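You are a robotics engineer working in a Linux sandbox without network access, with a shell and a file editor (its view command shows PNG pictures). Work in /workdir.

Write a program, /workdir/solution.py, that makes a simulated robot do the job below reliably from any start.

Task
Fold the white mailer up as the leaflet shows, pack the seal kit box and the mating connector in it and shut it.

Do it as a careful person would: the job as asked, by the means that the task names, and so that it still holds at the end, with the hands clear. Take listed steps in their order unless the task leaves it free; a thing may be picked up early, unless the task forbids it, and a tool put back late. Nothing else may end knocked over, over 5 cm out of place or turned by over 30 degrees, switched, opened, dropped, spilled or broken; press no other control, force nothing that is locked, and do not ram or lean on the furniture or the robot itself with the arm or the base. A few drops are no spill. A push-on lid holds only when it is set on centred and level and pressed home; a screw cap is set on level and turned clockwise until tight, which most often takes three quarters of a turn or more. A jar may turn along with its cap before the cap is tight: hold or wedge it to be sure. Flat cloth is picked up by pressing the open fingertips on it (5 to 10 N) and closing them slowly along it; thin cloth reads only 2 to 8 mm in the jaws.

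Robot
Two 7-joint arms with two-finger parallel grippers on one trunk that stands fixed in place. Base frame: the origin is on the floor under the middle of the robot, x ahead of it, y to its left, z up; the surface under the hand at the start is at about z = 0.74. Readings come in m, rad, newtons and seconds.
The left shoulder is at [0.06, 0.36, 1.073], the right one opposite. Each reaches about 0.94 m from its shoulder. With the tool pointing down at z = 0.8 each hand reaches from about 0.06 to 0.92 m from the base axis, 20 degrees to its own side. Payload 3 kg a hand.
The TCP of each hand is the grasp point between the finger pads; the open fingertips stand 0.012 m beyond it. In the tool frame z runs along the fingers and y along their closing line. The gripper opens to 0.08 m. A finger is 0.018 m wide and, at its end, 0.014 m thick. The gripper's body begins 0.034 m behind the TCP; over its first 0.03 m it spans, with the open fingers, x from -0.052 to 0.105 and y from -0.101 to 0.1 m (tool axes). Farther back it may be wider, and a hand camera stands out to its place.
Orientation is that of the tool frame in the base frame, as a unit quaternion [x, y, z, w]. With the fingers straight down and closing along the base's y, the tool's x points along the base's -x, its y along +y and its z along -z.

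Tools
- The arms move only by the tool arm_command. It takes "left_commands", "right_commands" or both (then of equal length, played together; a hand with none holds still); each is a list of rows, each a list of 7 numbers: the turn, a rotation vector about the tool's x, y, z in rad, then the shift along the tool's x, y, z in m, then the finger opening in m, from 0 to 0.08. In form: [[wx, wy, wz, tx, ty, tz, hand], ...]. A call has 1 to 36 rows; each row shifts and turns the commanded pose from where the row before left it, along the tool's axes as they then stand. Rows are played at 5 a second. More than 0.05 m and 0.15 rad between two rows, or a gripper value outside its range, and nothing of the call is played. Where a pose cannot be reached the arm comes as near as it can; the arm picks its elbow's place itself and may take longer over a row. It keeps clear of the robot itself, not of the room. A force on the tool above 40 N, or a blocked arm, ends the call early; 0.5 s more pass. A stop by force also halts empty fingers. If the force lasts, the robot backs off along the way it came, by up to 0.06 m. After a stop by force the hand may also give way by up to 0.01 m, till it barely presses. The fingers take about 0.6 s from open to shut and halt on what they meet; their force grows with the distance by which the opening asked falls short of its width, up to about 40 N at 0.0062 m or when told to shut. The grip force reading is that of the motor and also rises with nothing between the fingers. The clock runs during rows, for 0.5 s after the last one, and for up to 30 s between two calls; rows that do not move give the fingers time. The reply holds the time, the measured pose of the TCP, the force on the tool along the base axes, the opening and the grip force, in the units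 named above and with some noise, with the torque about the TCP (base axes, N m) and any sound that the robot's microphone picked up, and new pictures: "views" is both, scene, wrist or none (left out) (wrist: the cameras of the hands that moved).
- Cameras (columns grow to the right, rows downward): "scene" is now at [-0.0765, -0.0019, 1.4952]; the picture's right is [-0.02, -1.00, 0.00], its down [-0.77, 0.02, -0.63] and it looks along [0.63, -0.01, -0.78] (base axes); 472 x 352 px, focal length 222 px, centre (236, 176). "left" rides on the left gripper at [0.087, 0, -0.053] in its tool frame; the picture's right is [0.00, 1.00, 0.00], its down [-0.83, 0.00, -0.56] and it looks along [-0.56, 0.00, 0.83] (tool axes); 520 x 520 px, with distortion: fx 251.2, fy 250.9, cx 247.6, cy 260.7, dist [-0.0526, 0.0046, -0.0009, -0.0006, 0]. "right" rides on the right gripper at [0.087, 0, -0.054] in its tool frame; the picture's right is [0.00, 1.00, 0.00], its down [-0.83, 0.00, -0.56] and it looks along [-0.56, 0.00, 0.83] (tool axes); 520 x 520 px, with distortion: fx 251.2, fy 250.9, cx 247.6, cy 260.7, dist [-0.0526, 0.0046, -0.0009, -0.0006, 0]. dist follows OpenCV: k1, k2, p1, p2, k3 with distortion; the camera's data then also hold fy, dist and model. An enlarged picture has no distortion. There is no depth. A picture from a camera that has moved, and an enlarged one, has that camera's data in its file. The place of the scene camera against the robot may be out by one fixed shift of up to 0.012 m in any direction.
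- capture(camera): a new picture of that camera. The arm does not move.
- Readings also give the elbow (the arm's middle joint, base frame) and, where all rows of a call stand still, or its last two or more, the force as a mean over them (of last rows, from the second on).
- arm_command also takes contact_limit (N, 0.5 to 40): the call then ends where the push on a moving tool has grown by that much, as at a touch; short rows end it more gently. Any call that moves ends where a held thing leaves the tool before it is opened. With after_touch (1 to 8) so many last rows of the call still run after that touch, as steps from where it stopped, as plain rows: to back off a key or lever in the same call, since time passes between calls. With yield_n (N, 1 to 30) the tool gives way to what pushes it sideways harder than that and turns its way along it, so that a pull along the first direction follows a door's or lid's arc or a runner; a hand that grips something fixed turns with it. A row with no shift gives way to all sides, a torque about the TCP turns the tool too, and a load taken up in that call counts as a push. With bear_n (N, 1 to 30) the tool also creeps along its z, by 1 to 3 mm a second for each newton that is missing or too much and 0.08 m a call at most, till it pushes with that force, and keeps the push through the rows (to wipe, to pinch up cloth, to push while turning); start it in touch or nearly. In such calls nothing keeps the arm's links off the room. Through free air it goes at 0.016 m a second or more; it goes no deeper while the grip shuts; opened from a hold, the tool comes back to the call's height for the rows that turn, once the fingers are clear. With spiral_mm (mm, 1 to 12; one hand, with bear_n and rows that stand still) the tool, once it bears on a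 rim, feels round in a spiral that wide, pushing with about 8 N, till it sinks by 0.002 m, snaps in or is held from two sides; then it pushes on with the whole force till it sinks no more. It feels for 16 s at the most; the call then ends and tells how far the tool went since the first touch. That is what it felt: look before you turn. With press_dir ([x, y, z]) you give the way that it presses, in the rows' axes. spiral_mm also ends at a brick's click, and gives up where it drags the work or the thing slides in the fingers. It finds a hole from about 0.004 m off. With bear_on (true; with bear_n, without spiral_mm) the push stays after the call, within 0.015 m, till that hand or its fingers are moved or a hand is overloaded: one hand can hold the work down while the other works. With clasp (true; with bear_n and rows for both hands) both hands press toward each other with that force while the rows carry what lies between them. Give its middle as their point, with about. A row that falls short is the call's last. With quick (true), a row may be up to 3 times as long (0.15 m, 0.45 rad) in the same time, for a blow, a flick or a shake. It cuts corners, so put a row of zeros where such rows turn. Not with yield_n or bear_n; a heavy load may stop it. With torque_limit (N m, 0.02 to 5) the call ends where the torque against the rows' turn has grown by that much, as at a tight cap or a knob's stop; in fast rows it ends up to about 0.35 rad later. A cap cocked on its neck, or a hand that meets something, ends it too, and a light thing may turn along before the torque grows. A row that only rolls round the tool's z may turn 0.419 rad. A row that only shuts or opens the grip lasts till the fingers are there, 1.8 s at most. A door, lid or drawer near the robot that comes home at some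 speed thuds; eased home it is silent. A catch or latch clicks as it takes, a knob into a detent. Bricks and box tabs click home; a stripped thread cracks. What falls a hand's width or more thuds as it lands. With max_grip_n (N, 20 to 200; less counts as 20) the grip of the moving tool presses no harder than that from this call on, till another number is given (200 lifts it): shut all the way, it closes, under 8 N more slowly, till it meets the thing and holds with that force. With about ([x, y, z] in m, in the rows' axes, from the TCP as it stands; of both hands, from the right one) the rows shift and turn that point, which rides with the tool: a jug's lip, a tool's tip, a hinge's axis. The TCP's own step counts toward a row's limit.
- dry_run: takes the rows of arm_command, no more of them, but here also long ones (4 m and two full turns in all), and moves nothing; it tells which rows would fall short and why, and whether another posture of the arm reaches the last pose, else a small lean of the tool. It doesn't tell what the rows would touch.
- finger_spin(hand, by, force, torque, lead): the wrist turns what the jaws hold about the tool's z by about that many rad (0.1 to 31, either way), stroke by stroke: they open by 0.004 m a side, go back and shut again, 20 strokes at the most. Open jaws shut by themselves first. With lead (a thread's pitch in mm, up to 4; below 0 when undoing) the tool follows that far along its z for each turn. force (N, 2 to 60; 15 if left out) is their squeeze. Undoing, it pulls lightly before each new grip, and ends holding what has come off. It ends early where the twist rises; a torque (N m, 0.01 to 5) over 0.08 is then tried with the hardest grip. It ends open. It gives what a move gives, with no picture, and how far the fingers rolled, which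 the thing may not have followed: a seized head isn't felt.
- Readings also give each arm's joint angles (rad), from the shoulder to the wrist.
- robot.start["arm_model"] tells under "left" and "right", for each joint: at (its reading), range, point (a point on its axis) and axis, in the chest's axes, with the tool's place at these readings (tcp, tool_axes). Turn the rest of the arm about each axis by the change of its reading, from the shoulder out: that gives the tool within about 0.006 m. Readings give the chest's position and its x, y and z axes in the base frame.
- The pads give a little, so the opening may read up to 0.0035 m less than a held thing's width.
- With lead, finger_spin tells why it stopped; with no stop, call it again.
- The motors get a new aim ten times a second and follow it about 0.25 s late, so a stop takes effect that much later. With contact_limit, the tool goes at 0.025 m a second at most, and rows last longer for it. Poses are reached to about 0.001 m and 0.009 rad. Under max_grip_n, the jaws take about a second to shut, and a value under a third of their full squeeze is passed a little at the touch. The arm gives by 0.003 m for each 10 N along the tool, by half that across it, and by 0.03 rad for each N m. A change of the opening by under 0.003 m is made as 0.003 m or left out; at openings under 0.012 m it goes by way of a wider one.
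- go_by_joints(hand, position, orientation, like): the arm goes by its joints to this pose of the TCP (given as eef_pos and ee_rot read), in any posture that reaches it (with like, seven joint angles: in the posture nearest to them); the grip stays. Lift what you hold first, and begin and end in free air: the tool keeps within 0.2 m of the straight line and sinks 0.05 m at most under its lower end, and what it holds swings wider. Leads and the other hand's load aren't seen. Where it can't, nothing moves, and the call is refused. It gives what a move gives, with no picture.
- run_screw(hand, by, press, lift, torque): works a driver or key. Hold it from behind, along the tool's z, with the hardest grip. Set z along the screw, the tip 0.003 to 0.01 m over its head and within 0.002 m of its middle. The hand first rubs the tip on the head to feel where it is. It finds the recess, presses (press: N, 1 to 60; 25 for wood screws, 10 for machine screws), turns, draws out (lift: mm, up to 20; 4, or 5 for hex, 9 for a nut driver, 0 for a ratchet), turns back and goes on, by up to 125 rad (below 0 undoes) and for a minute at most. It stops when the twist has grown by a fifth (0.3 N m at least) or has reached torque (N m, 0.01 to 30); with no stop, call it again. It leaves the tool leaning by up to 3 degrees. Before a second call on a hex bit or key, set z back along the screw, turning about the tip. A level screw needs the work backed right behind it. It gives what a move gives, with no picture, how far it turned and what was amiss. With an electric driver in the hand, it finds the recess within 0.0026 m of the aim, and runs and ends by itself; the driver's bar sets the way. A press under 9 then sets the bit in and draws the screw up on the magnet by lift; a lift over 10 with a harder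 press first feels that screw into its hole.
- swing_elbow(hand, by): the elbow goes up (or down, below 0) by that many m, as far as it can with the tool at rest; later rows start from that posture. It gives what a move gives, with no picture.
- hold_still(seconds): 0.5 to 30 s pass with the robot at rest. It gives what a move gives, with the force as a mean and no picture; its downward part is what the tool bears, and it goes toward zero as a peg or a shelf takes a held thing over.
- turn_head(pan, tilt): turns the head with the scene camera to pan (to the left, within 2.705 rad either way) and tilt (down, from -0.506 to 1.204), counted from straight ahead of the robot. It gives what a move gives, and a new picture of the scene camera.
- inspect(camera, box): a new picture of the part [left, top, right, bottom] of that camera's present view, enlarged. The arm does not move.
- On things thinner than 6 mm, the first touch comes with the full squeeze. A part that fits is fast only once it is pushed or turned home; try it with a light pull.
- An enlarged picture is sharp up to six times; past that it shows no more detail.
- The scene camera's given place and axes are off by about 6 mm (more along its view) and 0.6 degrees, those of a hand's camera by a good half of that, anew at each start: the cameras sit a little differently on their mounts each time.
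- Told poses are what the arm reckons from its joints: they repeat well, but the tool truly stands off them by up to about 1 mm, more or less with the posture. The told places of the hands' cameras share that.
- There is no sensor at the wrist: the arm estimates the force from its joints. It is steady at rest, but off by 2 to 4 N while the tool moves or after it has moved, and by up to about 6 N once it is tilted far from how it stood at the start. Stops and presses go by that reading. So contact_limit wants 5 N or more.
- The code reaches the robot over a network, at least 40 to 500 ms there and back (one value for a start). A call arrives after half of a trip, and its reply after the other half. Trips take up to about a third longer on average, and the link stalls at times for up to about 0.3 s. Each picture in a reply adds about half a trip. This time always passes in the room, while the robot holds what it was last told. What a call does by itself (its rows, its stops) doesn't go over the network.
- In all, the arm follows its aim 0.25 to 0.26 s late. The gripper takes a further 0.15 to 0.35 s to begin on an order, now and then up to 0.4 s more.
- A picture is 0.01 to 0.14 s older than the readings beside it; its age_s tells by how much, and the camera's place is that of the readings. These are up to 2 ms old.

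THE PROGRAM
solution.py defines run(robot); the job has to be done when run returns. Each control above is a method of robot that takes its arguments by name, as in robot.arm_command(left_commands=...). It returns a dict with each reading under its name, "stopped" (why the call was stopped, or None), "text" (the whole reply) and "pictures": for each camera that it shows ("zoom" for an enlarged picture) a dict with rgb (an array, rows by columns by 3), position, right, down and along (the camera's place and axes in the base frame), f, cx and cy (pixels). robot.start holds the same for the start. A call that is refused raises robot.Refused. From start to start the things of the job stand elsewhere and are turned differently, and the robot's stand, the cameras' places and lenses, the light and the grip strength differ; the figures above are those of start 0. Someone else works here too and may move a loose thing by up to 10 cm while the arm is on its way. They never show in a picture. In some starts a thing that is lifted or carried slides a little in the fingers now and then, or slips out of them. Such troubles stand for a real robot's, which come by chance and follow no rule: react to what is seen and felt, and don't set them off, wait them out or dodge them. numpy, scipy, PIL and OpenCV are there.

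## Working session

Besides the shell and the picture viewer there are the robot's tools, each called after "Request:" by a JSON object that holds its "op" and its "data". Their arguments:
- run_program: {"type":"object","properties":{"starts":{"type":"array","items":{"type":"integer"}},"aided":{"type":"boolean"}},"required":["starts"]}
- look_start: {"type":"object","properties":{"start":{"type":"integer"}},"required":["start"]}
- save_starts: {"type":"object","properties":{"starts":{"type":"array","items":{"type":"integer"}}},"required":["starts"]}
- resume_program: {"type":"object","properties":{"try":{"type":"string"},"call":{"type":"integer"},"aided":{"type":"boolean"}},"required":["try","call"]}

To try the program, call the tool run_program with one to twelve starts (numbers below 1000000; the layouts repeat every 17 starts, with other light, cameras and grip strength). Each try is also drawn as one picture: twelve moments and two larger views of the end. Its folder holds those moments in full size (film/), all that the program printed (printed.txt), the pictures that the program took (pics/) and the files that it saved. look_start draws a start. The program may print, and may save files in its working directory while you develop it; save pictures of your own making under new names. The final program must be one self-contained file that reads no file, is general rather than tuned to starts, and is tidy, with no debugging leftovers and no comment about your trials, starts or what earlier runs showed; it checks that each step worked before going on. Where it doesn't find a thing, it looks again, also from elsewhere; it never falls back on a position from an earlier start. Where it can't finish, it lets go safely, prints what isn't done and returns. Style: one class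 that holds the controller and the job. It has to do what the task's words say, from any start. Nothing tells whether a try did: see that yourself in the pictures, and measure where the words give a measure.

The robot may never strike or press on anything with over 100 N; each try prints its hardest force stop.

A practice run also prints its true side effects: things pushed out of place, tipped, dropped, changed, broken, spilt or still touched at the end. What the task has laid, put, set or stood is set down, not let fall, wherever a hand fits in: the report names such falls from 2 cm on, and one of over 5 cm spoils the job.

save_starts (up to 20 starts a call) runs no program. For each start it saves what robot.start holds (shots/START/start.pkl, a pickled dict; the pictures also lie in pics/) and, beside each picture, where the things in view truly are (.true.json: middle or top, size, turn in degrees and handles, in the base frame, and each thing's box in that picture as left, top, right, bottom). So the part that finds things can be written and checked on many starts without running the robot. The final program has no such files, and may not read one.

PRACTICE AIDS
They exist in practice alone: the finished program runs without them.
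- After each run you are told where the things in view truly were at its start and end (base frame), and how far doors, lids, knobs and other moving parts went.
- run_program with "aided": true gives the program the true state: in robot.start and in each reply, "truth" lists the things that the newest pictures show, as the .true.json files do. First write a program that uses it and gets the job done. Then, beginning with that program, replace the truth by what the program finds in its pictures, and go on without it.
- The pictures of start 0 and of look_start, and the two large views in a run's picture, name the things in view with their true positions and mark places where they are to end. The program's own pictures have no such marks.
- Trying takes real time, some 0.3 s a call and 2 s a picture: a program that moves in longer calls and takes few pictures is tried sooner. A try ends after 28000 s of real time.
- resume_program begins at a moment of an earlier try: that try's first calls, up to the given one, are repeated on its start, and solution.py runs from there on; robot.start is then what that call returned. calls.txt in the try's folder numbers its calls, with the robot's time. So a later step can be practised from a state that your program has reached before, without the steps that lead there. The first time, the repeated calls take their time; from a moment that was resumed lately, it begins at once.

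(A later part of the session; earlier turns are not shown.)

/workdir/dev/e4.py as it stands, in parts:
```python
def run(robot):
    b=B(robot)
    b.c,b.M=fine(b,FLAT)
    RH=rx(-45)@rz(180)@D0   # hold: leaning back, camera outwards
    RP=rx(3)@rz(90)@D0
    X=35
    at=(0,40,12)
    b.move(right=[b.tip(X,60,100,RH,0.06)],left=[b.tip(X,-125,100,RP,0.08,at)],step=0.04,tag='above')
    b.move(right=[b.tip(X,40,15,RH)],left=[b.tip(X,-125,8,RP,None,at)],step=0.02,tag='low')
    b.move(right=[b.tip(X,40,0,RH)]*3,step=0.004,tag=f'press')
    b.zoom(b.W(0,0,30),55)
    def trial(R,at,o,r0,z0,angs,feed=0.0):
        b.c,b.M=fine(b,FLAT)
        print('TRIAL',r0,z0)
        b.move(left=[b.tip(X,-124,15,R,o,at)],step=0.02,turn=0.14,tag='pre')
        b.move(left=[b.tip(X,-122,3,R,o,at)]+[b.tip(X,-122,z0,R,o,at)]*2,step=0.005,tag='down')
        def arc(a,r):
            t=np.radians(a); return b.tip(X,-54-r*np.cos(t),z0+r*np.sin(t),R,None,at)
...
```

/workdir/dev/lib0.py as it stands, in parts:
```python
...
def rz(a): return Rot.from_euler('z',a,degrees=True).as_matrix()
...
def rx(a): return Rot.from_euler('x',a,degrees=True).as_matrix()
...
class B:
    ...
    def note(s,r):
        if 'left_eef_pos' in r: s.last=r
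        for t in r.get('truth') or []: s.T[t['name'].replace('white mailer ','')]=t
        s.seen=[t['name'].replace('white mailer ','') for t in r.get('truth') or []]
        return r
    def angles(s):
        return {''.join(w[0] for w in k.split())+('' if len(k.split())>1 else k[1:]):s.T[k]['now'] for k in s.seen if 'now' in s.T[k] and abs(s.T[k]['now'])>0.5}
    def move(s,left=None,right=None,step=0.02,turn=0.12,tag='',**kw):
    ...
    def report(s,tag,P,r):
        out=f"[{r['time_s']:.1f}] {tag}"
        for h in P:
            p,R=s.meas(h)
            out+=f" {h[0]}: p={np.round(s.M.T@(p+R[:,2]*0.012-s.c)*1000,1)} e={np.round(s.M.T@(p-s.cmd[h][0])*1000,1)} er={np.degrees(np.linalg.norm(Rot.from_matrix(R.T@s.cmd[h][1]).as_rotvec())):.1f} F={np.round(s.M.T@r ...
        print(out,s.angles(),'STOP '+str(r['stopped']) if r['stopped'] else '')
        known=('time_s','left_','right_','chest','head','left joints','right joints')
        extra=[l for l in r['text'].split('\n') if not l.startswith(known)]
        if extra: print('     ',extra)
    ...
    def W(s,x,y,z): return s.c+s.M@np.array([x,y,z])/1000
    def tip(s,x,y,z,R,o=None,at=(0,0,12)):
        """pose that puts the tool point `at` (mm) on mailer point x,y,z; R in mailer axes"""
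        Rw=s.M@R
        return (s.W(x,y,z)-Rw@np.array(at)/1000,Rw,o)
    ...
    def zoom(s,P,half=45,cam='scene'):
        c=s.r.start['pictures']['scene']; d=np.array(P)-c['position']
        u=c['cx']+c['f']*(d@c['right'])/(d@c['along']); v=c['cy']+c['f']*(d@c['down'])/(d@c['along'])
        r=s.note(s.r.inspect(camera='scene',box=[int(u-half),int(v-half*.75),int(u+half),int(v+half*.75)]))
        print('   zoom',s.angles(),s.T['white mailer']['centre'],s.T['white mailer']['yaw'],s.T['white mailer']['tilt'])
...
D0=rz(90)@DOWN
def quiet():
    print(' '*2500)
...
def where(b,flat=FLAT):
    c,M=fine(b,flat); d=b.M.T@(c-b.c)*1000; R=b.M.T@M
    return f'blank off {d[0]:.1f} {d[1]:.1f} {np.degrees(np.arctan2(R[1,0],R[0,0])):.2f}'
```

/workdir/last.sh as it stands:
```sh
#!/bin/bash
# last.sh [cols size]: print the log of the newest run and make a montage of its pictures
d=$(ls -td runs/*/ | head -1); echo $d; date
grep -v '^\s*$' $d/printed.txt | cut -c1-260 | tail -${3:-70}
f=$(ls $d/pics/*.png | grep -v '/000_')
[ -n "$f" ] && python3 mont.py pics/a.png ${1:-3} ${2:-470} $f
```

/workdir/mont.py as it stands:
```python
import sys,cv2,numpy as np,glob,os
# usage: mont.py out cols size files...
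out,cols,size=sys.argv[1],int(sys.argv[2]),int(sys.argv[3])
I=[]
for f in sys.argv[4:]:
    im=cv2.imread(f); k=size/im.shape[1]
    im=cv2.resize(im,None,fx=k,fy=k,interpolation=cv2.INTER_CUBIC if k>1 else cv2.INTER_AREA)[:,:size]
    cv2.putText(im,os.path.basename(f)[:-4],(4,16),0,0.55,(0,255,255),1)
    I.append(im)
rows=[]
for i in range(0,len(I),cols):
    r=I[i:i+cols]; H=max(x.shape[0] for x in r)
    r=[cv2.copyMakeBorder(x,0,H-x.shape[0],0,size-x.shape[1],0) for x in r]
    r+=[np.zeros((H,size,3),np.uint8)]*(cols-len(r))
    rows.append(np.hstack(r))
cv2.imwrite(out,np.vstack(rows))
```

Request:
{"op": "run_program", "data": {"starts": [12], "aided": true}}

```text
start 12: the program ran to its end; ended at 34 s after 25 calls; force stops 1, the hardest at 44 N; side effects: spares box front is still touched; spares box lid is still touched; picture: runs/010_start12/film.png
truly, at the start (base frame, m): white mailer middle [0.43, -0.058, 0.741], turned -157.0 degrees; seal kit box middle [0.468, 0.414, 0.749], turned -141.0 degrees; white mailer inside top [0.432, -0.062, 0.743], turned -157.0 degrees; mating connector middle [0.389, -0.343, 0.75], turned 89.0 degrees; white mailer left lid wing middle [0.591, -0.176, 0.741], turned to 0.0 degrees (shut 90.0, open 0.0); white mailer tuck flap middle [0.53, -0.29, 0.741], turned to -0.0 degrees (shut 90.0, open 0.0); white mailer lid middle [0.498, -0.216, 0.741], turned to -0.0 degrees (shut 90.0, open 0.0); white mailer left front ear middle [0.497, 0.063, 0.741], turned to -0.0 degrees (shut 90.0, open 0.0); white mailer left back ear middle [0.564, -0.094, 0.741], turned to 0.0 degrees (shut 90.0, open 0.0); white mailer left inner wall middle [0.607, 0.018, 0.741], turned to 0.0 degrees (shut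 90.0, open 0.0); white mailer back wall middle [0.465, -0.138, 0.741], turned to -0.0 degrees (shut 90.0, open 0.0); white mailer left wall top middle [0.575, 0.004, 0.741], turned to 0.0 degrees (shut 90.0, open 0.0); white mailer right lid wing middle [0.406, -0.256, 0.741], turned to 0.0 degrees (shut 90.0, open 0.0); white mailer left outer wall middle [0.542, -0.011, 0.741], turned to -0.0 degrees (shut 90.0, open 0.0); white mailer front wall middle [0.396, 0.021, 0.741], turned to 0.0 degrees (shut 90.0, open 0.0); white mailer right back ear middle [0.364, -0.18, 0.741], turned to 0.0 degrees (shut 90.0, open 0.0)
truly, at the end (base frame, m): white mailer middle [0.437, -0.072, 0.744], turned -157.0 degrees; seal kit box middle [0.468, 0.414, 0.749], turned -141.0 degrees; white mailer inside top [0.438, -0.076, 0.745], turned -157.0 degrees; mating connector middle [0.389, -0.343, 0.75], turned 89.0 degrees; white mailer front wall middle [0.403, 0.007, 0.746], turned to -0.0 degrees (shut 90.0, open 0.0); white mailer back wall middle [0.471, -0.152, 0.742], turned to 0.7 degrees (shut 90.0, open 0.0); white mailer right front ear middle [0.303, -0.037, 0.746], turned to 0.0 degrees (shut 90.0, open 0.0); white mailer right back ear middle [0.37, -0.193, 0.742], turned to 0.1 degrees (shut 90.0, open 0.0); white mailer right outer wall middle [0.326, -0.12, 0.744], turned to -0.0 degrees (shut 90.0, open 0.0); white mailer right wall top middle [0.293, -0.134, 0.744], turned to -0.0 degrees (shut 90.0, open 0.0); white mailer lid middle [0.504, -0.23, 0.741], turned to 0.8 degrees (shut 90.0, open 0.0); white mailer left front ear middle [0.503, 0.049, 0.746], turned to 0.0 degrees (shut 90.0, open 0.0); white mailer left back ear middle [0.57, -0.107, 0.742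], turned to 0.0 degrees (shut 90.0, open 0.0); white mailer right lid wing middle [0.412, -0.27, 0.742], turned to 0.1 degrees (shut 90.0, open 0.0); white mailer left outer wall middle [0.548, -0.024, 0.744], turned to 0.0 degrees (shut 90.0, open 0.0); white mailer right inner wall middle [0.26, -0.148, 0.744], turned to -0.0 degrees (shut 90.0, open 0.0)
truly, parts that move: white mailer left lid wing turns from 90 (shut) to 0 (open) degrees: 0 at the start, 0 to 0 on the way, 0 at the end; white mailer tuck flap turns from 90 (shut) to 0 (open) degrees: -0 at the start, -0 to -0 on the way, -0 at the end; white mailer lid turns from 90 (shut) to 0 (open) degrees: -0 at the start, -0 to 0.8 on the way, 0.8 at the end; white mailer left front ear turns from 90 (shut) to 0 (open) degrees: -0 at the start, -0 to -0 on the way, 0 at the end; white mailer left back ear turns from 90 (shut) to 0 (open) degrees: 0 at the start, 0 to 0 on the way, 0 at the end; white mailer left inner wall turns from 90 (shut) to 0 (open) degrees: 0 at the start, 0 to 0 on the way, 0 at the end; white mailer back wall turns from 90 (shut) to 0 (open) degrees: -0 at the start, -0 to 0.7 on the way, 0.7 at the end; white mailer left wall top turns from 90 (shut) to 0 (open) degrees: 0 at the start, 0 to 0 on the way, 0 at the end
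```

```bash
cd /workdir; ./last.sh
```

```text
runs/010_start12/
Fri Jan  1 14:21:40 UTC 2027
[4.3] above l: p=[ 35.1 -84.8 101.6] e=[ 0.1  0.3 -0.5] er=0.2 F=[-1.1 -0.7  3.2] r: p=[35.  60.3 99.5] e=[-0.   0.4 -0.5] er=0.3 F=[-0.7 -1.1 -1.1] {} 
[6.0] low l: p=[ 34.3 -85.4  10.2] e=[-0.6 -0.4  0.1] er=0.3 F=[1.7 0.1 2.7] r: p=[34.3 42.1 19.8] e=[-0.7  1.7  5.2] er=2.8 F=[ 2.8 -0.5 18.6] {} 
[7.7] press r: p=[32.  43.2 12.2] e=[-2.8  2.  13.2] er=7.7 F=[-1.9 -0.6  0. ] {} STOP stopped in row 5 (right hand): the force on the tool passed its limit at 44 N (the readings are from after the stop); the commanded pose is now the measured one
      ['stops so far: 1, the hardest at 44 N', 'stopped in row 5 (right hand): the force on the tool passed its limit at 44 N (the readings are from after the stop); the commanded pose is now the measured one']
   zoom {} [0.432, -0.061, 0.742] -157.0 0
TRIAL 60 0.3
[8.8] pre l: p=[ 34.5 -84.9  17.2] e=[-0.5 -0.8  0.1] er=0.4 F=[-0.4  1.   1.2] {} 
      ['stops so far: 1, the hardest at 44 N']
[10.6] down l: p=[ 33.9 -82.4   3.3] e=[-1.  -0.3  0.9] er=0.4 F=[0.3 1.6 4.6] {} 
      ['stops so far: 1, the hardest at 44 N']
[12.3] push l: p=[ 34.6 -76.8   2.8] e=[-0.4 -2.6  0.4] er=0.7 F=[ 0.6 -5.   4.7] {} 
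      ['stops so far: 1, the hardest at 44 N']
blank off 0.1 1.9 0.13
[13.2] a2 l: p=[ 34.8 -76.4   3.7] e=[-0.2 -2.3 -0.8] er=0.4 F=[ 0.5 -1.8  3.1] {} 
      ['stops so far: 1, the hardest at 44 N']
[14.1] a4 l: p=[ 34.6 -76.    5.7] e=[-0.4 -2.  -0.9] er=0.4 F=[ 1.4 -2.   1. ] {} 
      ['stops so far: 1, the hardest at 44 N']
[15.0] a6 l: p=[ 34.7 -76.    7.5] e=[-0.3 -2.2 -1.1] er=0.4 F=[ 2.  -3.   0.8] {'bw': 0.6, 'lid': 0.6} 
      ['stops so far: 1, the hardest at 44 N']
blank off 0.2 2.1 0.19
[16.1] off l: p=[ 34.3 -85.3  27.2] e=[-0.7 -0.3  0.1] er=0.4 F=[-0.2  3.4  0.8] {} 
      ['stops so far: 1, the hardest at 44 N']
TRIAL 57 0.3
[17.0] pre l: p=[ 34.6 -84.8  17.4] e=[-0.4 -0.7  0.3] er=0.5 F=[1.6 1.  3.1] {} 
      ['stops so far: 1, the hardest at 44 N']
[18.7] down l: p=[ 34.3 -82.3   3.2] e=[-0.7 -0.2  0.8] er=0.2 F=[0.6 0.4 3. ] {} 
      ['stops so far: 1, the hardest at 44 N']
[20.6] push l: p=[ 33.9 -73.2   2.9] e=[-1.1 -2.   0.5] er=0.5 F=[ 0.9 -6.9  3.6] {} 
      ['stops so far: 1, the hardest at 44 N']
blank off -0.2 5.2 -0.05
[21.5] a2 l: p=[ 34.5 -72.9   4.2] e=[-0.5 -1.9 -0.2] er=0.3 F=[ 0.3 -5.2  1.6] {} 
      ['stops so far: 1, the hardest at 44 N']
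[22.4] a4 l: p=[ 34.1 -72.5   6.3] e=[-0.8 -1.5 -0.1] er=0.3 F=[ 1.  -2.6  0.9] {} 
      ['stops so far: 1, the hardest at 44 N']
[23.3] a6 l: p=[ 34.3 -72.4   8.1] e=[-0.7 -1.6 -0.2] er=0.2 F=[-0.4 -1.2 -0.4] {'bw': 0.7, 'lid': 0.7} 
      ['stops so far: 1, the hardest at 44 N']
blank off 0.1 6.0 0.23
[24.4] off l: p=[ 34.5 -85.1  27.4] e=[-0.5 -0.   0.3] er=0.2 F=[1.2 0.2 0.8] {} 
      ['stops so far: 1, the hardest at 44 N']
TRIAL 58 0.0
[27.5] pre l: p=[  34.5 -133.6   15.6] e=[-0.5 -0.6  0.6] er=0.4 F=[0.7 2.7 2.3] {} 
      ['stops so far: 1, the hardest at 44 N']
[29.2] down l: p=[  34.4 -131.6    0.5] e=[-0.6 -0.6  0.5] er=0.0 F=[-1.2  1.   2.4] {} 
      ['stops so far: 1, the hardest at 44 N']
[31.1] push l: p=[  33.9 -123.5    0.5] e=[-1.1 -2.4  0.5] er=0.3 F=[-0.8 -4.7  2.1] {} 
      ['stops so far: 1, the hardest at 44 N']
blank off 0.0 3.8 0.07
[32.0] a2 l: p=[  33.5 -123.1    2.2] e=[-1.5 -2.1  0.2] er=0.3 F=[-1.2 -4.6  0.1] {} 
      ['stops so far: 1, the hardest at 44 N']
[33.0] a4 l: p=[  33.9 -122.6    4. ] e=[-1.2 -1.7 -0. ] er=0.3 F=[-1.2 -4.7  1.6] {} 
      ['stops so far: 1, the hardest at 44 N']
[33.9] a6 l: p=[  34.3 -122.3    5.6] e=[-0.7 -1.6 -0.5] er=0.2 F=[-1.7 -2.7  1.3] {'bw': 0.7, 'lid': 0.7} 
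      ['stops so far: 1, the hardest at 44 N']
blank off 0.0 5.0 0.06
   zoom {'bw': 0.7, 'lid': 0.8} [0.437, -0.072, 0.744] -157.0 2
```

```bash
cd /workdir; python3 - <<'EOF'
s=open('dev/e4.py').read()
s=s.replace("RH=rx(-45)@rz(180)@D0","RH=rx(-47)@D0").replace("X=35","X=-35")
s=s.replace("b.tip(X,60,100,RH,0.06)","b.tip(25,60,100,RH,0.08)").replace("b.tip(X,40,15,RH)","b.tip(25,42,18,RH)").replace("b.tip(X,40,0,RH)","b.tip(25,42,2,RH)")
open('dev/e4.py','w').write(s)
s=open('dev/lib0.py').read()
s=s.replace("'right joints')","'right joints','stops so far')")
open('dev/lib0.py','w').write(s)
EOF
cat dev/lib0.py dev/e4.py > solution.py
```

```text
(no output)
```

Request:
{"op": "run_program", "data": {"starts": [12], "aided": true}}

```text
start 12: the program ran to its end; ended at 59 s after 52 calls; force stops 0; side effects: spares box is still touched; spares box front is still touched; picture: runs/011_start12/film.png
truly, at the start (base frame, m): white mailer middle [0.43, -0.058, 0.741], turned -157.0 degrees; seal kit box middle [0.468, 0.414, 0.749], turned -141.0 degrees; white mailer inside top [0.432, -0.062, 0.743], turned -157.0 degrees; mating connector middle [0.389, -0.343, 0.75], turned 89.0 degrees; white mailer left lid wing middle [0.591, -0.176, 0.741], turned to 0.0 degrees (shut 90.0, open 0.0); white mailer tuck flap middle [0.53, -0.29, 0.741], turned to -0.0 degrees (shut 90.0, open 0.0); white mailer lid middle [0.498, -0.216, 0.741], turned to -0.0 degrees (shut 90.0, open 0.0); white mailer left front ear middle [0.497, 0.063, 0.741], turned to -0.0 degrees (shut 90.0, open 0.0); white mailer left back ear middle [0.564, -0.094, 0.741], turned to 0.0 degrees (shut 90.0, open 0.0); white mailer left inner wall middle [0.607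, 0.018, 0.741], turned to 0.0 degrees (shut 90.0, open 0.0); white mailer back wall middle [0.465, -0.138, 0.741], turned to -0.0 degrees (shut 90.0, open 0.0); white mailer left wall top middle [0.575, 0.004, 0.741], turned to 0.0 degrees (shut 90.0, open 0.0); white mailer right lid wing middle [0.406, -0.256, 0.741], turned to 0.0 degrees (shut 90.0, open 0.0); white mailer left outer wall middle [0.542, -0.011, 0.741], turned to -0.0 degrees (shut 90.0, open 0.0); white mailer front wall middle [0.396, 0.021, 0.741], turned to 0.0 degrees (shut 90.0, open 0.0); white mailer right back ear middle [0.364, -0.18, 0.741], turned to 0.0 degrees (shut 90.0, open 0.0)
truly, at the end (base frame, m): white mailer middle [0.435, -0.068, 0.743], turned -159.0 degrees; seal kit box middle [0.468, 0.414, 0.749], turned -141.0 degrees; white mailer inside top [0.436, -0.072, 0.744], turned -159.0 degrees; mating connector middle [0.389, -0.343, 0.75], turned 89.0 degrees; white mailer back wall middle [0.465, -0.149, 0.741], turned to 1.5 degrees (shut 90.0, open 0.0); white mailer front wall middle [0.407, 0.004, 0.766], turned to 41.2 degrees (shut 90.0, open 0.0); white mailer left front ear middle [0.509, 0.042, 0.765], turned to -0.0 degrees (shut 90.0, open 0.0); white mailer right back ear middle [0.363, -0.187, 0.742], turned to 0.1 degrees (shut 90.0, open 0.0); white mailer right outer wall middle [0.322, -0.111, 0.743], turned to 0.3 degrees (shut 90.0, open 0.0); white mailer lid middle [0.496, -0.229, 0.742], turned to -0.0 degrees (shut 90.0, open 0.0); white mailer left back ear middle [0.567, -0.109, 0.742], turned to 0.0 degrees (shut 90.0, open 0.0); white mailer right wall top middle [0.288, -0.124, 0.743], turned to -0.0 degrees (shut 90.0, open 0.0); white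 mailer left outer wall middle [0.548, -0.025, 0.743], turned to 0.2 degrees (shut 90.0, open 0.0); white mailer right front ear middle [0.306, -0.035, 0.765], turned to -0.0 degrees (shut 90.0, open 0.0); white mailer right lid wing middle [0.401, -0.265, 0.742], turned to 0.0 degrees (shut 90.0, open 0.0); white mailer left wall top middle [0.581, -0.013, 0.743], turned to -0.0 degrees (shut 90.0, open 0.0)
truly, parts that move: white mailer left lid wing turns from 90 (shut) to 0 (open) degrees: 0 at the start, 0 to 0 on the way, 0 at the end; white mailer tuck flap turns from 90 (shut) to 0 (open) degrees: -0 at the start, -0 to -0 on the way, -0 at the end; white mailer lid turns from 90 (shut) to 0 (open) degrees: -0 at the start, -0 to 0.1 on the way, -0 at the end; white mailer left front ear turns from 90 (shut) to 0 (open) degrees: -0 at the start, -0 to -0 on the way, -0 at the end; white mailer left back ear turns from 90 (shut) to 0 (open) degrees: 0 at the start, 0 to 0 on the way, 0 at the end; white mailer left inner wall turns from 90 (shut) to 0 (open) degrees: 0 at the start, 0 to 0 on the way, 0 at the end; white mailer back wall turns from 90 (shut) to 0 (open) degrees: -0 at the start, -0 to 5 on the way, 1.5 at the end; white mailer left wall top turns from 90 (shut) to 0 (open) degrees: 0 at the start, 0 to 0 on the way, -0 at the end
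```

```bash
cd /workdir; ./last.sh
```

```text
runs/011_start12/
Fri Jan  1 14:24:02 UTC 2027
[3.0] above l: p=[-34.9 -85.1 101.6] e=[ 0.2 -0.1 -0.5] er=0.4 F=[-0.5  0.8  1.5] r: p=[24.7 61.1 99.6] e=[-0.3  1.1 -0.4] er=0.3 F=[-1.2 -1.1 -0.1] {} 
[4.7] low l: p=[-35.2 -84.6  10. ] e=[-0.1  0.5 -0.1] er=0.3 F=[1.1 0.7 3.3] r: p=[25.  41.7 18.5] e=[ 0.  -0.3  0.4] er=0.3 F=[ 0.  -0.4 -0.1] {} 
[6.6] press r: p=[22.8 43.1  9.5] e=[-2.2  1.2  7.4] er=0.4 F=[-1.2 -1.5 22.3] {} 
   zoom {} [0.43, -0.058, 0.741] -157.0 0
TRIAL 60 0.3
[7.8] pre l: p=[-34.7 -84.4  16.7] e=[ 0.4 -0.4 -0.4] er=0.2 F=[0.4 1.2 0.2] {} 
[9.5] down l: p=[-34.9 -81.6   3.2] e=[0.2 0.4 0.8] er=0.3 F=[-1.3  1.2  4.3] {} 
[11.2] push l: p=[-35.7 -76.8   2.7] e=[-0.7 -2.6  0.3] er=0.7 F=[ 0.8 -8.4  4.2] {} 
blank off -0.0 1.1 -0.22
[12.1] a2 l: p=[-35.9 -76.3   3.6] e=[-0.9 -2.2 -0.9] er=0.5 F=[-3.4 -6.6  1.2] {'fw': 0.6} 
[13.1] a4 l: p=[-36.  -76.5   5.4] e=[-1.  -2.5 -1.2] er=0.3 F=[-2.3 -6.2  1.7] {'fw': 2.1} 
[13.9] a6 l: p=[-35.6 -76.3   7.1] e=[-0.6 -2.6 -1.5] er=0.3 F=[-2.3 -4.3 -0.1] {'fw': 3.4} 
[14.8] a8 l: p=[-35.8 -76.2  10.2] e=[-0.7 -2.6 -0.5] er=0.3 F=[-1.8 -4.4  0.8] {'fw': 4.1, 'bw': 0.8} 
[15.8] a10 l: p=[-36.1 -75.8  11.9] e=[-1.  -2.6 -0.9] er=0.3 F=[ 1.6 -5.3 -0.3] {'fw': 4.6, 'bw': 1.3} 
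[16.7] a12 l: p=[-36.  -75.8  13.4] e=[-1.  -2.9 -1.5] er=0.4 F=[-1.8 -5.9 -0.6] {'fw': 5.3, 'bw': 1.5} 
[17.6] a14 l: p=[-36.2 -75.   15. ] e=[-1.2 -2.7 -1.9] er=0.5 F=[-1.4 -6.7  0.4] {'fw': 5.8, 'bw': 1.9} 
[18.5] a17 l: p=[-36.3 -74.7  18.2] e=[-1.3 -3.1 -1.7] er=0.4 F=[-3.  -6.3 -0.5] {'fw': 6.0, 'bw': 2.8} 
[19.4] a20 l: p=[-36.2 -74.1  20.7] e=[-1.2 -3.5 -2.2] er=0.7 F=[-0.6 -8.9  1.7] {'fw': 7.2, 'bw': 3.2, 'row': 0.6, 'low': 0.6} 
[20.6] a25 l: p=[-37.  -72.5  25.9] e=[-2.  -4.  -1.8] er=0.7 F=[ -2.1 -11.    0.9] {'fw': 9.6, 'bw': 4.2, 'row': 0.8, 'low': 0.8} 
[21.6] a30 l: p=[-36.8 -71.3  31. ] e=[-1.7 -5.1 -1.4] er=0.8 F=[ -2.3 -12.3   0.9] {'fw': 12.1, 'bw': 5.0, 'row': 1.0, 'low': 1.0} 
[23.0] a40 l: p=[-35.  -59.6  41.2] e=[-0.   0.5  0.3] er=0.2 F=[0.5 2.1 1. ] {'fw': 8.9, 'row': 0.7} 
blank off -0.2 4.8 -1.07
[24.1] off l: p=[-35.  -84.7  26.8] e=[ 0.   0.3 -0.3] er=0.1 F=[-1.   1.4  1.9] {'fw': 8.9, 'row': 0.7} 
TRIAL 57 0.3
[25.0] pre l: p=[-34.8 -84.6  16.6] e=[ 0.2 -0.6 -0.5] er=0.1 F=[-0.3  0.5  1.7] {'fw': 8.9, 'row': 0.7} 
[26.7] down l: p=[-34.9 -81.8   3.4] e=[0.2 0.3 1. ] er=0.1 F=[0.5 3.  3.4] {'fw': 8.9, 'row': 0.7} 
[28.6] push l: p=[-35.9 -75.3   2.7] e=[-0.9 -4.1  0.3] er=0.7 F=[ 0.2 -8.8  5.9] {'fw': 8.8} 
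blank off -0.0 1.7 -0.44
[29.5] a2 l: p=[-36.5 -73.4   4.3] e=[-1.5 -2.3 -0.1] er=0.4 F=[-4.1 -4.3  1.2] {'fw': 10.1} 
[30.4] a4 l: p=[-36.3 -73.5   5.6] e=[-1.3 -2.5 -0.8] er=0.3 F=[-2.7 -5.   0.4] {'fw': 11.3} 
[31.3] a6 l: p=[-36.2 -72.8   8.1] e=[-1.2 -2.1 -0.2] er=0.2 F=[-2.  -4.6  2. ] {'fw': 13.3} 
[32.2] a8 l: p=[-36.2 -72.2   9.6] e=[-1.2 -1.7 -0.7] er=0.2 F=[-3.4 -6.1  1.8] {'fw': 14.7} 
[33.1] a10 l: p=[-35.9 -72.   11.5] e=[-0.9 -1.8 -0.8] er=0.2 F=[-2.5 -5.   0.8] {'fw': 16.4} 
[34.0] a12 l: p=[-36.  -71.7  13.4] e=[-1.  -1.9 -0.8] er=0.2 F=[-2.8 -3.3  1. ] {'fw': 18.1} 
[34.9] a14 l: p=[-35.9 -71.1  15.3] e=[-0.9 -1.8 -0.9] er=0.2 F=[-1.3 -3.  -0.5] {'fw': 19.8} 
[35.8] a17 l: p=[-35.2 -70.1  18.2] e=[-0.1 -1.6 -0.8] er=0.2 F=[-1.  -1.6 -0.1] {'fw': 22.4} 
[36.7] a20 l: p=[-35.2 -69.6  20.8] e=[-0.2 -1.9 -1.1] er=0.1 F=[ 0.5 -2.6 -0.1] {'fw': 23.0, 'bw': 0.7} 
[37.6] a25 l: p=[-35.4 -67.9  25.6] e=[-0.4 -2.1 -0.9] er=0.1 F=[-0.4 -2.9 -0.8] {'fw': 25.5, 'bw': 1.3} 
[38.5] a30 l: p=[-35.1 -65.8  29.7] e=[-0.1 -2.4 -1.2] er=0.2 F=[-0.5 -3.8  0.1] {'fw': 28.9, 'bw': 1.7} 
[39.6] a40 l: p=[-35.7 -59.8  37.8] e=[-0.6 -2.  -1.2] er=0.2 F=[-1.2 -5.1  0.8] {'fw': 38.3, 'bw': 1.4} 
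blank off 0.1 4.2 -0.95
[40.7] off l: p=[-34.5 -85.3  27.3] e=[ 0.6 -0.3  0.2] er=0.1 F=[0.1 0.1 1.2] {'fw': 14.7} 
TRIAL 58 0.0
[43.9] pre l: p=[ -34.9 -133.    15.6] e=[0.1 0.  0.6] er=0.2 F=[-1.2  1.8  2.8] {'fw': 11.6} 
[45.6] down l: p=[ -34.9 -131.     0.6] e=[0.1 0.  0.6] er=0.1 F=[1.4 1.5 1.6] {'fw': 11.6} 
[47.5] push l: p=[ -36.2 -123.9    1. ] e=[-1.2 -2.8  1. ] er=0.4 F=[-0.8 -8.7  4.4] {'fw': 11.4} 
blank off 0.1 2.1 -0.44
[48.4] a2 l: p=[ -36.2 -123.5    2.9] e=[-1.3 -2.5  0.9] er=0.3 F=[-2.1 -6.8  3.8] {'fw': 13.2} 
[49.3] a4 l: p=[ -36.1 -123.     4.3] e=[-1.2 -2.1  0.3] er=0.3 F=[-2.1 -5.   2.9] {'fw': 14.8} 
[50.2] a6 l: p=[ -36.  -122.7    6.3] e=[-1.1 -2.   0.2] er=0.3 F=[-2.4 -4.6  1.6] {'fw': 16.5} 
[51.1] a8 l: p=[ -36.1 -122.1    7.8] e=[-1.1 -1.6 -0.3] er=0.3 F=[-3.3 -5.4  1.6] {'fw': 18.0} 
[52.0] a10 l: p=[ -35.8 -121.6    9.8] e=[-0.8 -1.5 -0.3] er=0.3 F=[-3.3 -3.5  0.8] {'fw': 19.8} 
[52.9] a12 l: p=[ -35.2 -121.1   11.5] e=[-0.2 -1.3 -0.6] er=0.3 F=[-2.4 -1.7  0.5] {'fw': 21.3} 
[53.8] a14 l: p=[ -35.  -120.    13.8] e=[-0.  -0.7 -0.2] er=0.2 F=[-0.  -2.6  0.6] {'fw': 23.4} 
[54.7] a17 l: p=[ -34.8 -119.1   16.3] e=[ 0.1 -0.6 -0.7] er=0.2 F=[ 1.2 -2.9  0.2] {'fw': 26.0} 
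[55.6] a20 l: p=[ -35.5 -117.9   20.1] e=[-0.5 -0.4  0.3] er=0.1 F=[ 1.6 -0.1 -1.6] {'fw': 28.3} 
[56.7] a25 l: p=[ -35. -116.   24.] e=[-0.  -0.3 -0.5] er=0.3 F=[-0.7 -2.3 -0.3] {'fw': 31.9} 
[57.8] a30 l: p=[ -34.7 -113.8   28.7] e=[ 0.3 -0.5 -0.3] er=0.2 F=[-0.8 -1.5 -0.7] {'bw': 0.6, 'fw': 34.9} 
[59.1] a40 l: p=[ -34.9 -108.8   36.8] e=[ 0.1 -1.3 -0.5] er=0.2 F=[ 0.1 -2.1  0.9] {'bw': 1.5, 'fw': 41.2} 
blank off 0.2 3.0 -0.45
   zoom {'bw': 1.5, 'fw': 41.2} [0.435, -0.068, 0.743] -159.0 1
```

```bash
cd /workdir; tail -3 runs/011_start12/calls.txt; cat > dev/e5.py <<'EOF'
def run(robot):
    b=B(robot)
    b.zoom2=None
    b.c,b.M=np.array([0.435,-0.068,0.74]),rz(-158.7)
    b.op['left']=0
    at=(-9,0,12); X=-35
    def arc(a,r=55):
        t=np.radians(a); return b.tip(X,-54-r*np.cos(t)-1.5*np.sin(t),1.5+r*np.sin(t)-1.5*np.cos(t),D0,0,at)
    def out(a): return arc(a,72)
    cur=42
    for top in (60,90,110,130,150):
        b.move(left=[arc(a) for a in np.arange(cur,top+1,8)]+[arc(top)]*3,step=0.01,tag=f'to{top}')
        lo=max(15,top-75)
        for a in (top-15,top-30,top-45):
            b.move(left=[arc(a+7),arc(a)],step=0.02,tag=f'  back{a}')
        b.move(left=[arc(a) for a in np.arange(top-45,lo-1,-10)]+[arc(lo)]*2,step=0.02,tag=f'  back{lo}')
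        cur=lo
        b.note(robot.hold_still(seconds=4)); print(b.angles())
    quiet()
EOF
cat dev/lib0.py dev/e5.py > solution.py
```

```text
50 57.8 s arm_command
51 59.1 s arm_command
52 59.3 s inspect
```

Request:
{"op": "resume_program", "data": {"try": "011_start12", "call": 52, "aided": true}}

```text
start 12: the program ran to its end; ended at 124 s after 30 calls; force stops 1, the hardest at 40 N; side effects: spares box is still touched; picture: runs/012_start12/film.png
truly, at the start (base frame, m): white mailer middle [0.43, -0.058, 0.741], turned -157.0 degrees; seal kit box middle [0.468, 0.414, 0.749], turned -141.0 degrees; white mailer inside top [0.432, -0.062, 0.743], turned -157.0 degrees; mating connector middle [0.389, -0.343, 0.75], turned 89.0 degrees; white mailer left lid wing middle [0.591, -0.176, 0.741], turned to 0.0 degrees (shut 90.0, open 0.0); white mailer tuck flap middle [0.53, -0.29, 0.741], turned to -0.0 degrees (shut 90.0, open 0.0); white mailer lid middle [0.498, -0.216, 0.741], turned to -0.0 degrees (shut 90.0, open 0.0); white mailer left front ear middle [0.497, 0.063, 0.741], turned to -0.0 degrees (shut 90.0, open 0.0); white mailer left back ear middle [0.564, -0.094, 0.741], turned to 0.0 degrees (shut 90.0, open 0.0); white mailer left inner wall middle [0.607, 0.018, 0.741], turned to 0.0 degrees (shut 90.0, open 0.0); white mailer back wall middle [0.465, -0.138, 0.741], turned to -0.0 degrees (shut 90.0, open 0.0); white mailer left wall top middle [0.575, 0.004, 0.741], turned to 0.0 degrees (shut 90.0, open 0.0); white mailer right lid wing middle [0.406, -0.256, 0.741], turned to 0.0 degrees (shut 90.0, open 0.0); white mailer left outer wall middle [0.542, -0.011, 0.741], turned to -0.0 degrees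 (shut 90.0, open 0.0); white mailer front wall middle [0.396, 0.021, 0.741], turned to 0.0 degrees (shut 90.0, open 0.0); white mailer right back ear middle [0.364, -0.18, 0.741], turned to 0.0 degrees (shut 90.0, open 0.0)
truly, at the end (base frame, m): white mailer middle [0.439, -0.079, 0.741], turned -160.0 degrees; seal kit box middle [0.468, 0.414, 0.749], turned -141.0 degrees; white mailer inside top [0.44, -0.083, 0.743], turned -160.0 degrees; mating connector middle [0.389, -0.343, 0.75], turned 89.0 degrees; white mailer back wall middle [0.468, -0.161, 0.741], turned to -0.0 degrees (shut 90.0, open 0.0); white mailer front wall middle [0.41, 0.0, 0.753], turned to 21.3 degrees (shut 90.0, open 0.0); white mailer left front ear middle [0.513, 0.036, 0.753], turned to -0.0 degrees (shut 90.0, open 0.0); white mailer right back ear middle [0.366, -0.197, 0.742], turned to 0.1 degrees (shut 90.0, open 0.0); white mailer right outer wall middle [0.325, -0.121, 0.742], turned to 0.5 degrees (shut 90.0, open 0.0); white mailer left back ear middle [0.57, -0.122, 0.742], turned to 0.0 degrees (shut 90.0, open 0.0); white mailer right wall top middle [0.291, -0.133, 0.742], turned to -0.0 degrees (shut 90.0, open 0.0); white mailer left outer wall middle [0.552, -0.038, 0.742], turned to 0.3 degrees (shut 90.0, open 0.0); white mailer lid middle [0.497, -0.241, 0.742], turned to 0.0 degrees (shut 90.0, open 0.0); white mailer right front ear middle [0.308, -0.039, 0.753], turned to -0.0 degrees (shut 90.0, open 0.0); white mailer right lid wing middle [0.402, -0.275, 0.742], turned to 0.0 degrees (shut 90.0, open 0.0); white mailer left wall top middle [0.586, -0.026, 0.742], turned to -0.0 degrees (shut 90.0, open 0.0)
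truly, parts that move: white mailer left lid wing turns from 90 (shut) to 0 (open) degrees: 0 at the start, 0 to 0 on the way, 0 at the end; white mailer tuck flap turns from 90 (shut) to 0 (open) degrees: -0 at the start, -0 to -0 on the way, -0 at the end; white mailer lid turns from 90 (shut) to 0 (open) degrees: -0 at the start, -0 to 0.1 on the way, 0 at the end; white mailer left front ear turns from 90 (shut) to 0 (open) degrees: -0 at the start, -0 to -0 on the way, -0 at the end; white mailer left back ear turns from 90 (shut) to 0 (open) degrees: 0 at the start, 0 to 0 on the way, 0 at the end; white mailer left inner wall turns from 90 (shut) to 0 (open) degrees: 0 at the start, 0 to 0 on the way, 0 at the end; white mailer back wall turns from 90 (shut) to 0 (open) degrees: -0 at the start, -0 to 5 on the way, -0 at the end; white mailer left wall top turns from 90 (shut) to 0 (open) degrees: 0 at the start, 0 to 0 on the way, -0 at the end
```

```bash
cd /workdir; ./last.sh
```

```text
runs/012_start12/
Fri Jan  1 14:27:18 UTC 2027
[60.5] to60 l: p=[ -35.2 -106.9   37.3] e=[ -0.2 -15.1 -11.1] er=0.2 F=[-0.1 -0.3  2.1] {'fw': 32.8, 'bw': 3.0, 'row': 0.6} STOP stopped in row 3 (right hand): the force on the tool passed its limit at 40 N (the readings are from after the stop); the commanded
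      ['stopped in row 3 (right hand): the force on the tool passed its limit at 40 N (the readings are from after the stop); the commanded pose is now the measured one']
[61.6]   back45 l: p=[ -34.7 -103.4   39.6] e=[ 0.3 -0.4  0.3] er=0.2 F=[-0.8 -2.   2.1] {'fw': 38.8, 'bw': 1.9, 'row': 0.6} 
[62.7]   back30 l: p=[ -34.7 -111.    27.8] e=[0.3 0.4 0.1] er=0.2 F=[1.1 0.9 0.4] {'fw': 27.2, 'bw': 0.9, 'row': 0.6} 
[63.8]   back15 l: p=[ -34.9 -115.9   14.8] e=[0.1 0.7 0.5] er=0.2 F=[-0.1  1.4  1.4] {'fw': 21.4, 'row': 0.6} 
[65.1]   back15 l: p=[ -35.1 -115.9   15. ] e=[-0.1  0.6  0.7] er=0.2 F=[-0.1  1.3  1.3] {'fw': 21.4, 'row': 0.6} 
{'fw': 21.4, 'row': 0.6}
[73.1] to90 l: p=[-34.9 -64.1  56.5] e=[0.1 0.4 0. ] er=0.2 F=[ 1.6 -0.6  0.2] {'fw': 21.3} 
[74.2]   back75 l: p=[-35.1 -77.9  54.3] e=[-0.1  0.8  0.1] er=0.2 F=[-0.   0.8  3.1] {'fw': 21.3} 
[75.3]   back60 l: p=[-35.1 -91.3  49.2] e=[-0.2  0.5  0.8] er=0.2 F=[0.7 1.5 2. ] {'fw': 21.3} 
[76.4]   back45 l: p=[ -34.2 -102.    40. ] e=[0.8 1.  0.7] er=0.1 F=[1.6 2.7 2.3] {'fw': 21.3} 
[78.3]   back15 l: p=[ -34.6 -116.5   14.4] e=[0.4 0.  0.1] er=0.1 F=[-1.4  1.6  2.6] {'fw': 21.3} 
{'fw': 21.3}
[86.7] to110 l: p=[-34.4 -45.   53.6] e=[ 0.6  0.6 -0.1] er=0.1 F=[-0.5  0.5  1.7] {'fw': 21.3} 
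[87.8]   back95 l: p=[-35.3 -59.1  56.4] e=[-0.3  0.6 -0. ] er=0.2 F=[0.7 2.7 1.8] {'fw': 21.3} 
[88.9]   back80 l: p=[-34.7 -73.7  55.7] e=[0.3 0.3 0.3] er=0.2 F=[0.2 3.5 0. ] {'fw': 21.3} 
[90.0]   back65 l: p=[-34.5 -87.4  50.6] e=[ 0.5  0.3 -0.1] er=0.1 F=[0.2 1.3 1.7] {'fw': 21.3} 
[91.9]   back35 l: p=[ -34.6 -108.    32.1] e=[0.4 0.9 0.3] er=0.1 F=[-0.4  1.9  2.9] {'fw': 21.3} 
{'fw': 21.3}
[100.3] to130 l: p=[-34.6 -28.4  44.8] e=[0.4 0.4 0.2] er=0.1 F=[0.1 1.4 0.8] {'fw': 21.3} 
[101.4]   back115 l: p=[-34.8 -40.6  52.6] e=[0.2 0.5 0.6] er=0.2 F=[0.3 0.1 1.2] {'fw': 21.3} 
[102.5]   back100 l: p=[-34.6 -54.   56.2] e=[0.3 0.9 0.3] er=0.2 F=[0.6 1.7 1.9] {'fw': 21.3} 
[103.6]   back85 l: p=[-35.  -68.6  56.6] e=[0.  0.7 0.4] er=0.2 F=[0.6 1.4 1.8] {'fw': 21.3} 
[105.5]   back55 l: p=[-34.5 -95.5  46.3] e=[0.5 0.3 0.6] er=0.1 F=[-0.1 -0.2  2.5] {'fw': 21.3} 
{'fw': 21.3}
[113.9] to150 l: p=[-35.4 -15.4  30.3] e=[-0.4  0.7  0. ] er=0.1 F=[0.6 0.8 1.9] {'fw': 21.3} 
[115.0]   back135 l: p=[-34.7 -24.9  41.9] e=[0.3 0.3 0.4] er=0.0 F=[1.  1.7 0.4] {'fw': 21.3} 
[116.1]   back120 l: p=[-34.5 -35.5  50.1] e=[0.5 1.3 0.2] er=0.1 F=[0.3 1.4 0.5] {'fw': 21.3} 
[117.2]   back105 l: p=[-35.3 -49.1  55.4] e=[-0.4  1.1  0.4] er=0.2 F=[1.2 2.4 1. ] {'fw': 21.3} 
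[119.1]   back75 l: p=[-35.3 -77.8  55. ] e=[-0.3  0.9  0.8] er=0.1 F=[-1.2  2.8  1.8] {'fw': 21.3} 
{'fw': 21.3}
```

```bash
cd /workdir; cat > dev/e5.py <<'EOF'
def run(robot):
    b=B(robot)
    b.c,b.M=np.array([0.435,-0.068,0.74]),rz(-158.7)
    b.op['left']=0
    RH=rx(-47)@D0
    RP=rx(35)@D0
    at=(-9,0,12); X=-30
    b.move(left=[b.tip(X,-125,35,D0,0,at)],tag='off')
    b.move(right=[b.tip(25,42,16,RH),b.tip(15,12,16,RH),b.tip(15,12,4,RH),b.tip(15,12,4,RH)],step=0.01,tag='hold')
    b.move(left=[b.tip(X,-125,20,RP,0,at),b.tip(X,-120,12,RP,0,at)],tag='off')
    b.zoom(b.W(0,0,30),55)
    b.move(left=[b.tip(X,-125,8,rx(15)@D0,0,at),b.tip(X,-112,8,rx(15)@D0,0,at),b.tip(X,-106,18,RP,0,at)],step=0.005,tag='in')
    def arc(a,r=52):
        t=np.radians(a); return b.tip(X,-54-r*np.cos(t)-1.5*np.sin(t),1.5+r*np.sin(t)-1.5*np.cos(t),RP,0,at)
    cur=30
    for top in (60,90,110,130,150):
        b.move(left=[arc(a) for a in np.arange(cur,top+1,8)]+[arc(top)]*3,right=[(None,None)],step=0.01,tag=f'to{top}')
        print(where(b,()))
        lo=max(20,top-60)
        for a in (top-15,top-30):
            b.move(left=[arc(a+7),arc(a)],step=0.02,tag=f'  back{a}')
        b.move(left=[arc(a) for a in np.arange(top-30,lo-1,-10)]+[arc(lo)]*2,step=0.02,tag=f'  back{lo}')
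        cur=lo
        b.note(robot.hold_still(seconds=4)); print(b.angles())
    b.zoom(b.W(0,0,30),55)
    quiet()
EOF
cat dev/lib0.py dev/e5.py > solution.py
```

```text
(no output)
```

Request:
{"op": "resume_program", "data": {"try": "011_start12", "call": 52, "aided": true}}

```text
start 12: the program crashed; ended at 66 s after 3 calls; force stops 1, the hardest at 41 N; side effects: spares box is still touched; picture: runs/013_start12/film.png
truly, at the start (base frame, m): white mailer middle [0.43, -0.058, 0.741], turned -157.0 degrees; seal kit box middle [0.468, 0.414, 0.749], turned -141.0 degrees; white mailer inside top [0.432, -0.062, 0.743], turned -157.0 degrees; mating connector middle [0.389, -0.343, 0.75], turned 89.0 degrees; white mailer left lid wing middle [0.591, -0.176, 0.741], turned to 0.0 degrees (shut 90.0, open 0.0); white mailer tuck flap middle [0.53, -0.29, 0.741], turned to -0.0 degrees (shut 90.0, open 0.0); white mailer lid middle [0.498, -0.216, 0.741], turned to -0.0 degrees (shut 90.0, open 0.0); white mailer left front ear middle [0.497, 0.063, 0.741], turned to -0.0 degrees (shut 90.0, open 0.0); white mailer left back ear middle [0.564, -0.094, 0.741], turned to 0.0 degrees (shut 90.0, open 0.0); white mailer left inner wall middle [0.607, 0.018, 0.741], turned to 0.0 degrees (shut 90.0, open 0.0); white mailer back wall middle [0.465, -0.138, 0.741], turned to -0.0 degrees (shut 90.0, open 0.0); white mailer left wall top middle [0.575, 0.004, 0.741], turned to 0.0 degrees (shut 90.0, open 0.0); white mailer right lid wing middle [0.406, -0.256, 0.741], turned to 0.0 degrees (shut 90.0, open 0.0); white mailer left outer wall middle [0.542, -0.011, 0.741], turned to -0.0 degrees (shut 90.0, open 0.0); white mailer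 front wall middle [0.396, 0.021, 0.741], turned to 0.0 degrees (shut 90.0, open 0.0); white mailer right back ear middle [0.364, -0.18, 0.741], turned to 0.0 degrees (shut 90.0, open 0.0)
truly, at the end (base frame, m): white mailer middle [0.435, -0.068, 0.741], turned -159.0 degrees; seal kit box middle [0.468, 0.414, 0.749], turned -141.0 degrees; white mailer inside top [0.436, -0.072, 0.743], turned -159.0 degrees; mating connector middle [0.389, -0.343, 0.75], turned 89.0 degrees; white mailer front wall middle [0.404, 0.011, 0.751], turned to 17.0 degrees (shut 90.0, open 0.0); white mailer back wall middle [0.465, -0.149, 0.742], turned to 0.0 degrees (shut 90.0, open 0.0); white mailer left front ear middle [0.506, 0.049, 0.751], turned to -0.0 degrees (shut 90.0, open 0.0); white mailer right outer wall middle [0.321, -0.111, 0.742], turned to 0.2 degrees (shut 90.0, open 0.0); white mailer right back ear middle [0.363, -0.186, 0.742], turned to 0.1 degrees (shut 90.0, open 0.0); white mailer left outer wall middle [0.548, -0.025, 0.742], turned to 0.2 degrees (shut 90.0, open 0.0); white mailer left back ear middle [0.566, -0.109, 0.742], turned to 0.0 degrees (shut 90.0, open 0.0); white mailer right front ear middle [0.303, -0.029, 0.751], turned to -0.0 degrees (shut 90.0, open 0.0); white mailer right wall top middle [0.288, -0.124, 0.742], turned to -0.0 degrees (shut 90.0, open 0.0); white mailer lid middle [0.496, -0.228, 0.742], turned to -0.0 degrees (shut 90.0, open 0.0); white mailer left wall top middle [0.581, -0.012, 0.742], turned to -0.0 degrees (shut 90.0, open 0.0); white mailer right lid wing middle [0.401, -0.264, 0.742], turned to 0.0 degrees (shut 90.0, open 0.0)
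truly, parts that move: white mailer left lid wing turns from 90 (shut) to 0 (open) degrees: 0 at the start, 0 to 0 on the way, 0 at the end; white mailer tuck flap turns from 90 (shut) to 0 (open) degrees: -0 at the start, -0 to -0 on the way, -0 at the end; white mailer lid turns from 90 (shut) to 0 (open) degrees: -0 at the start, -0 to -0 on the way, -0 at the end; white mailer left front ear turns from 90 (shut) to 0 (open) degrees: -0 at the start, -0 to -0 on the way, -0 at the end; white mailer left back ear turns from 90 (shut) to 0 (open) degrees: 0 at the start, 0 to 0 on the way, 0 at the end; white mailer left inner wall turns from 90 (shut) to 0 (open) degrees: 0 at the start, 0 to 0 on the way, 0 at the end; white mailer back wall turns from 90 (shut) to 0 (open) degrees: -0 at the start, -0 to 1.5 on the way, 0 at the end; white mailer left wall top turns from 90 (shut) to 0 (open) degrees: 0 at the start, 0 to 0 on the way, -0 at the end
[60.7] off l: p=[ -30.4 -132.5   35.9] e=[-0.4  1.5  0.9] er=0.1 F=[0.4 2.9 2.1] {'fw': 17.0} 
[63.2] hold r: p=[14.1 11.7  9. ] e=[-0.9 -0.3  5. ] er=0.4 F=[ 0.8 -1.5 38.4] {'fw': 17.0} 
[65.7] off l: p=[ -30.1 -127.5   10.7] e=[-0.2 -0.2  3.8] er=0.3 F=[ 0.6  1.3 -0.4] {'fw': 17.0} STOP stopped in row 7 (right hand): the force on the tool passed its limit at 41 N (the readings are from after the stop); the commanded pose is now the measured one
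      ['stopped in row 7 (right hand): the force on the tool passed its limit at 41 N (the readings are from after the stop); the commanded pose is now the measured one']
Traceback (most recent call last):
  File "solution.py", line 108, in run
    b.zoom(b.W(0,0,30),55)
    ~~~~~~^^^^^^^^^^^^^^^^
  File "solution.py", line 71, in zoom
    c=s.r.start['pictures']['scene']; d=np.array(P)-c['position']
      ~~~~~~~~~~~~~~~~~~~~~^^^^^^^^^
KeyError: 'scene'
```

```bash
cd /workdir; ./last.sh
```

```text
runs/013_start12/
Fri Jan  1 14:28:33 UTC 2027
[60.7] off l: p=[ -30.4 -132.5   35.9] e=[-0.4  1.5  0.9] er=0.1 F=[0.4 2.9 2.1] {'fw': 17.0} 
[63.2] hold r: p=[14.1 11.7  9. ] e=[-0.9 -0.3  5. ] er=0.4 F=[ 0.8 -1.5 38.4] {'fw': 17.0} 
[65.7] off l: p=[ -30.1 -127.5   10.7] e=[-0.2 -0.2  3.8] er=0.3 F=[ 0.6  1.3 -0.4] {'fw': 17.0} STOP stopped in row 7 (right hand): the force on the tool passed its limit at 41 N (the readings are from after the stop); the commanded pose is now the measured o
      ['stopped in row 7 (right hand): the force on the tool passed its limit at 41 N (the readings are from after the stop); the commanded pose is now the measured one']
Traceback (most recent call last):
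  File "solution.py", line 108, in run
    b.zoom(b.W(0,0,30),55)
    ~~~~~~^^^^^^^^^^^^^^^^
  File "solution.py", line 71, in zoom
    c=s.r.start['pictures']['scene']; d=np.array(P)-c['position']
      ~~~~~~~~~~~~~~~~~~~~~^^^^^^^^^
KeyError: 'scene'
```

```bash
cd /workdir; python3 - <<'EOF'
s=open('dev/lib0.py').read()
s=s.replace("c=s.r.start['pictures']['scene']; d=","""
        if not hasattr(s,'cam'):
            s.cam=s.r.start['pictures'].get('scene') or s.r.start['pictures'].get('zoom')
            s.cam=dict(s.cam,f=222.,cx=236,cy=176)
        c=s.cam; d=""")
open('dev/lib0.py','w').write(s)
s=open('dev/e5.py').read()
s=s.replace("    RH=","    b.cmd['right'][0][2]-=0.009\n    RH=")
open('dev/e5.py','w').write(s)
EOF
cat dev/lib0.py dev/e5.py > solution.py
```

```text
(no output)
```

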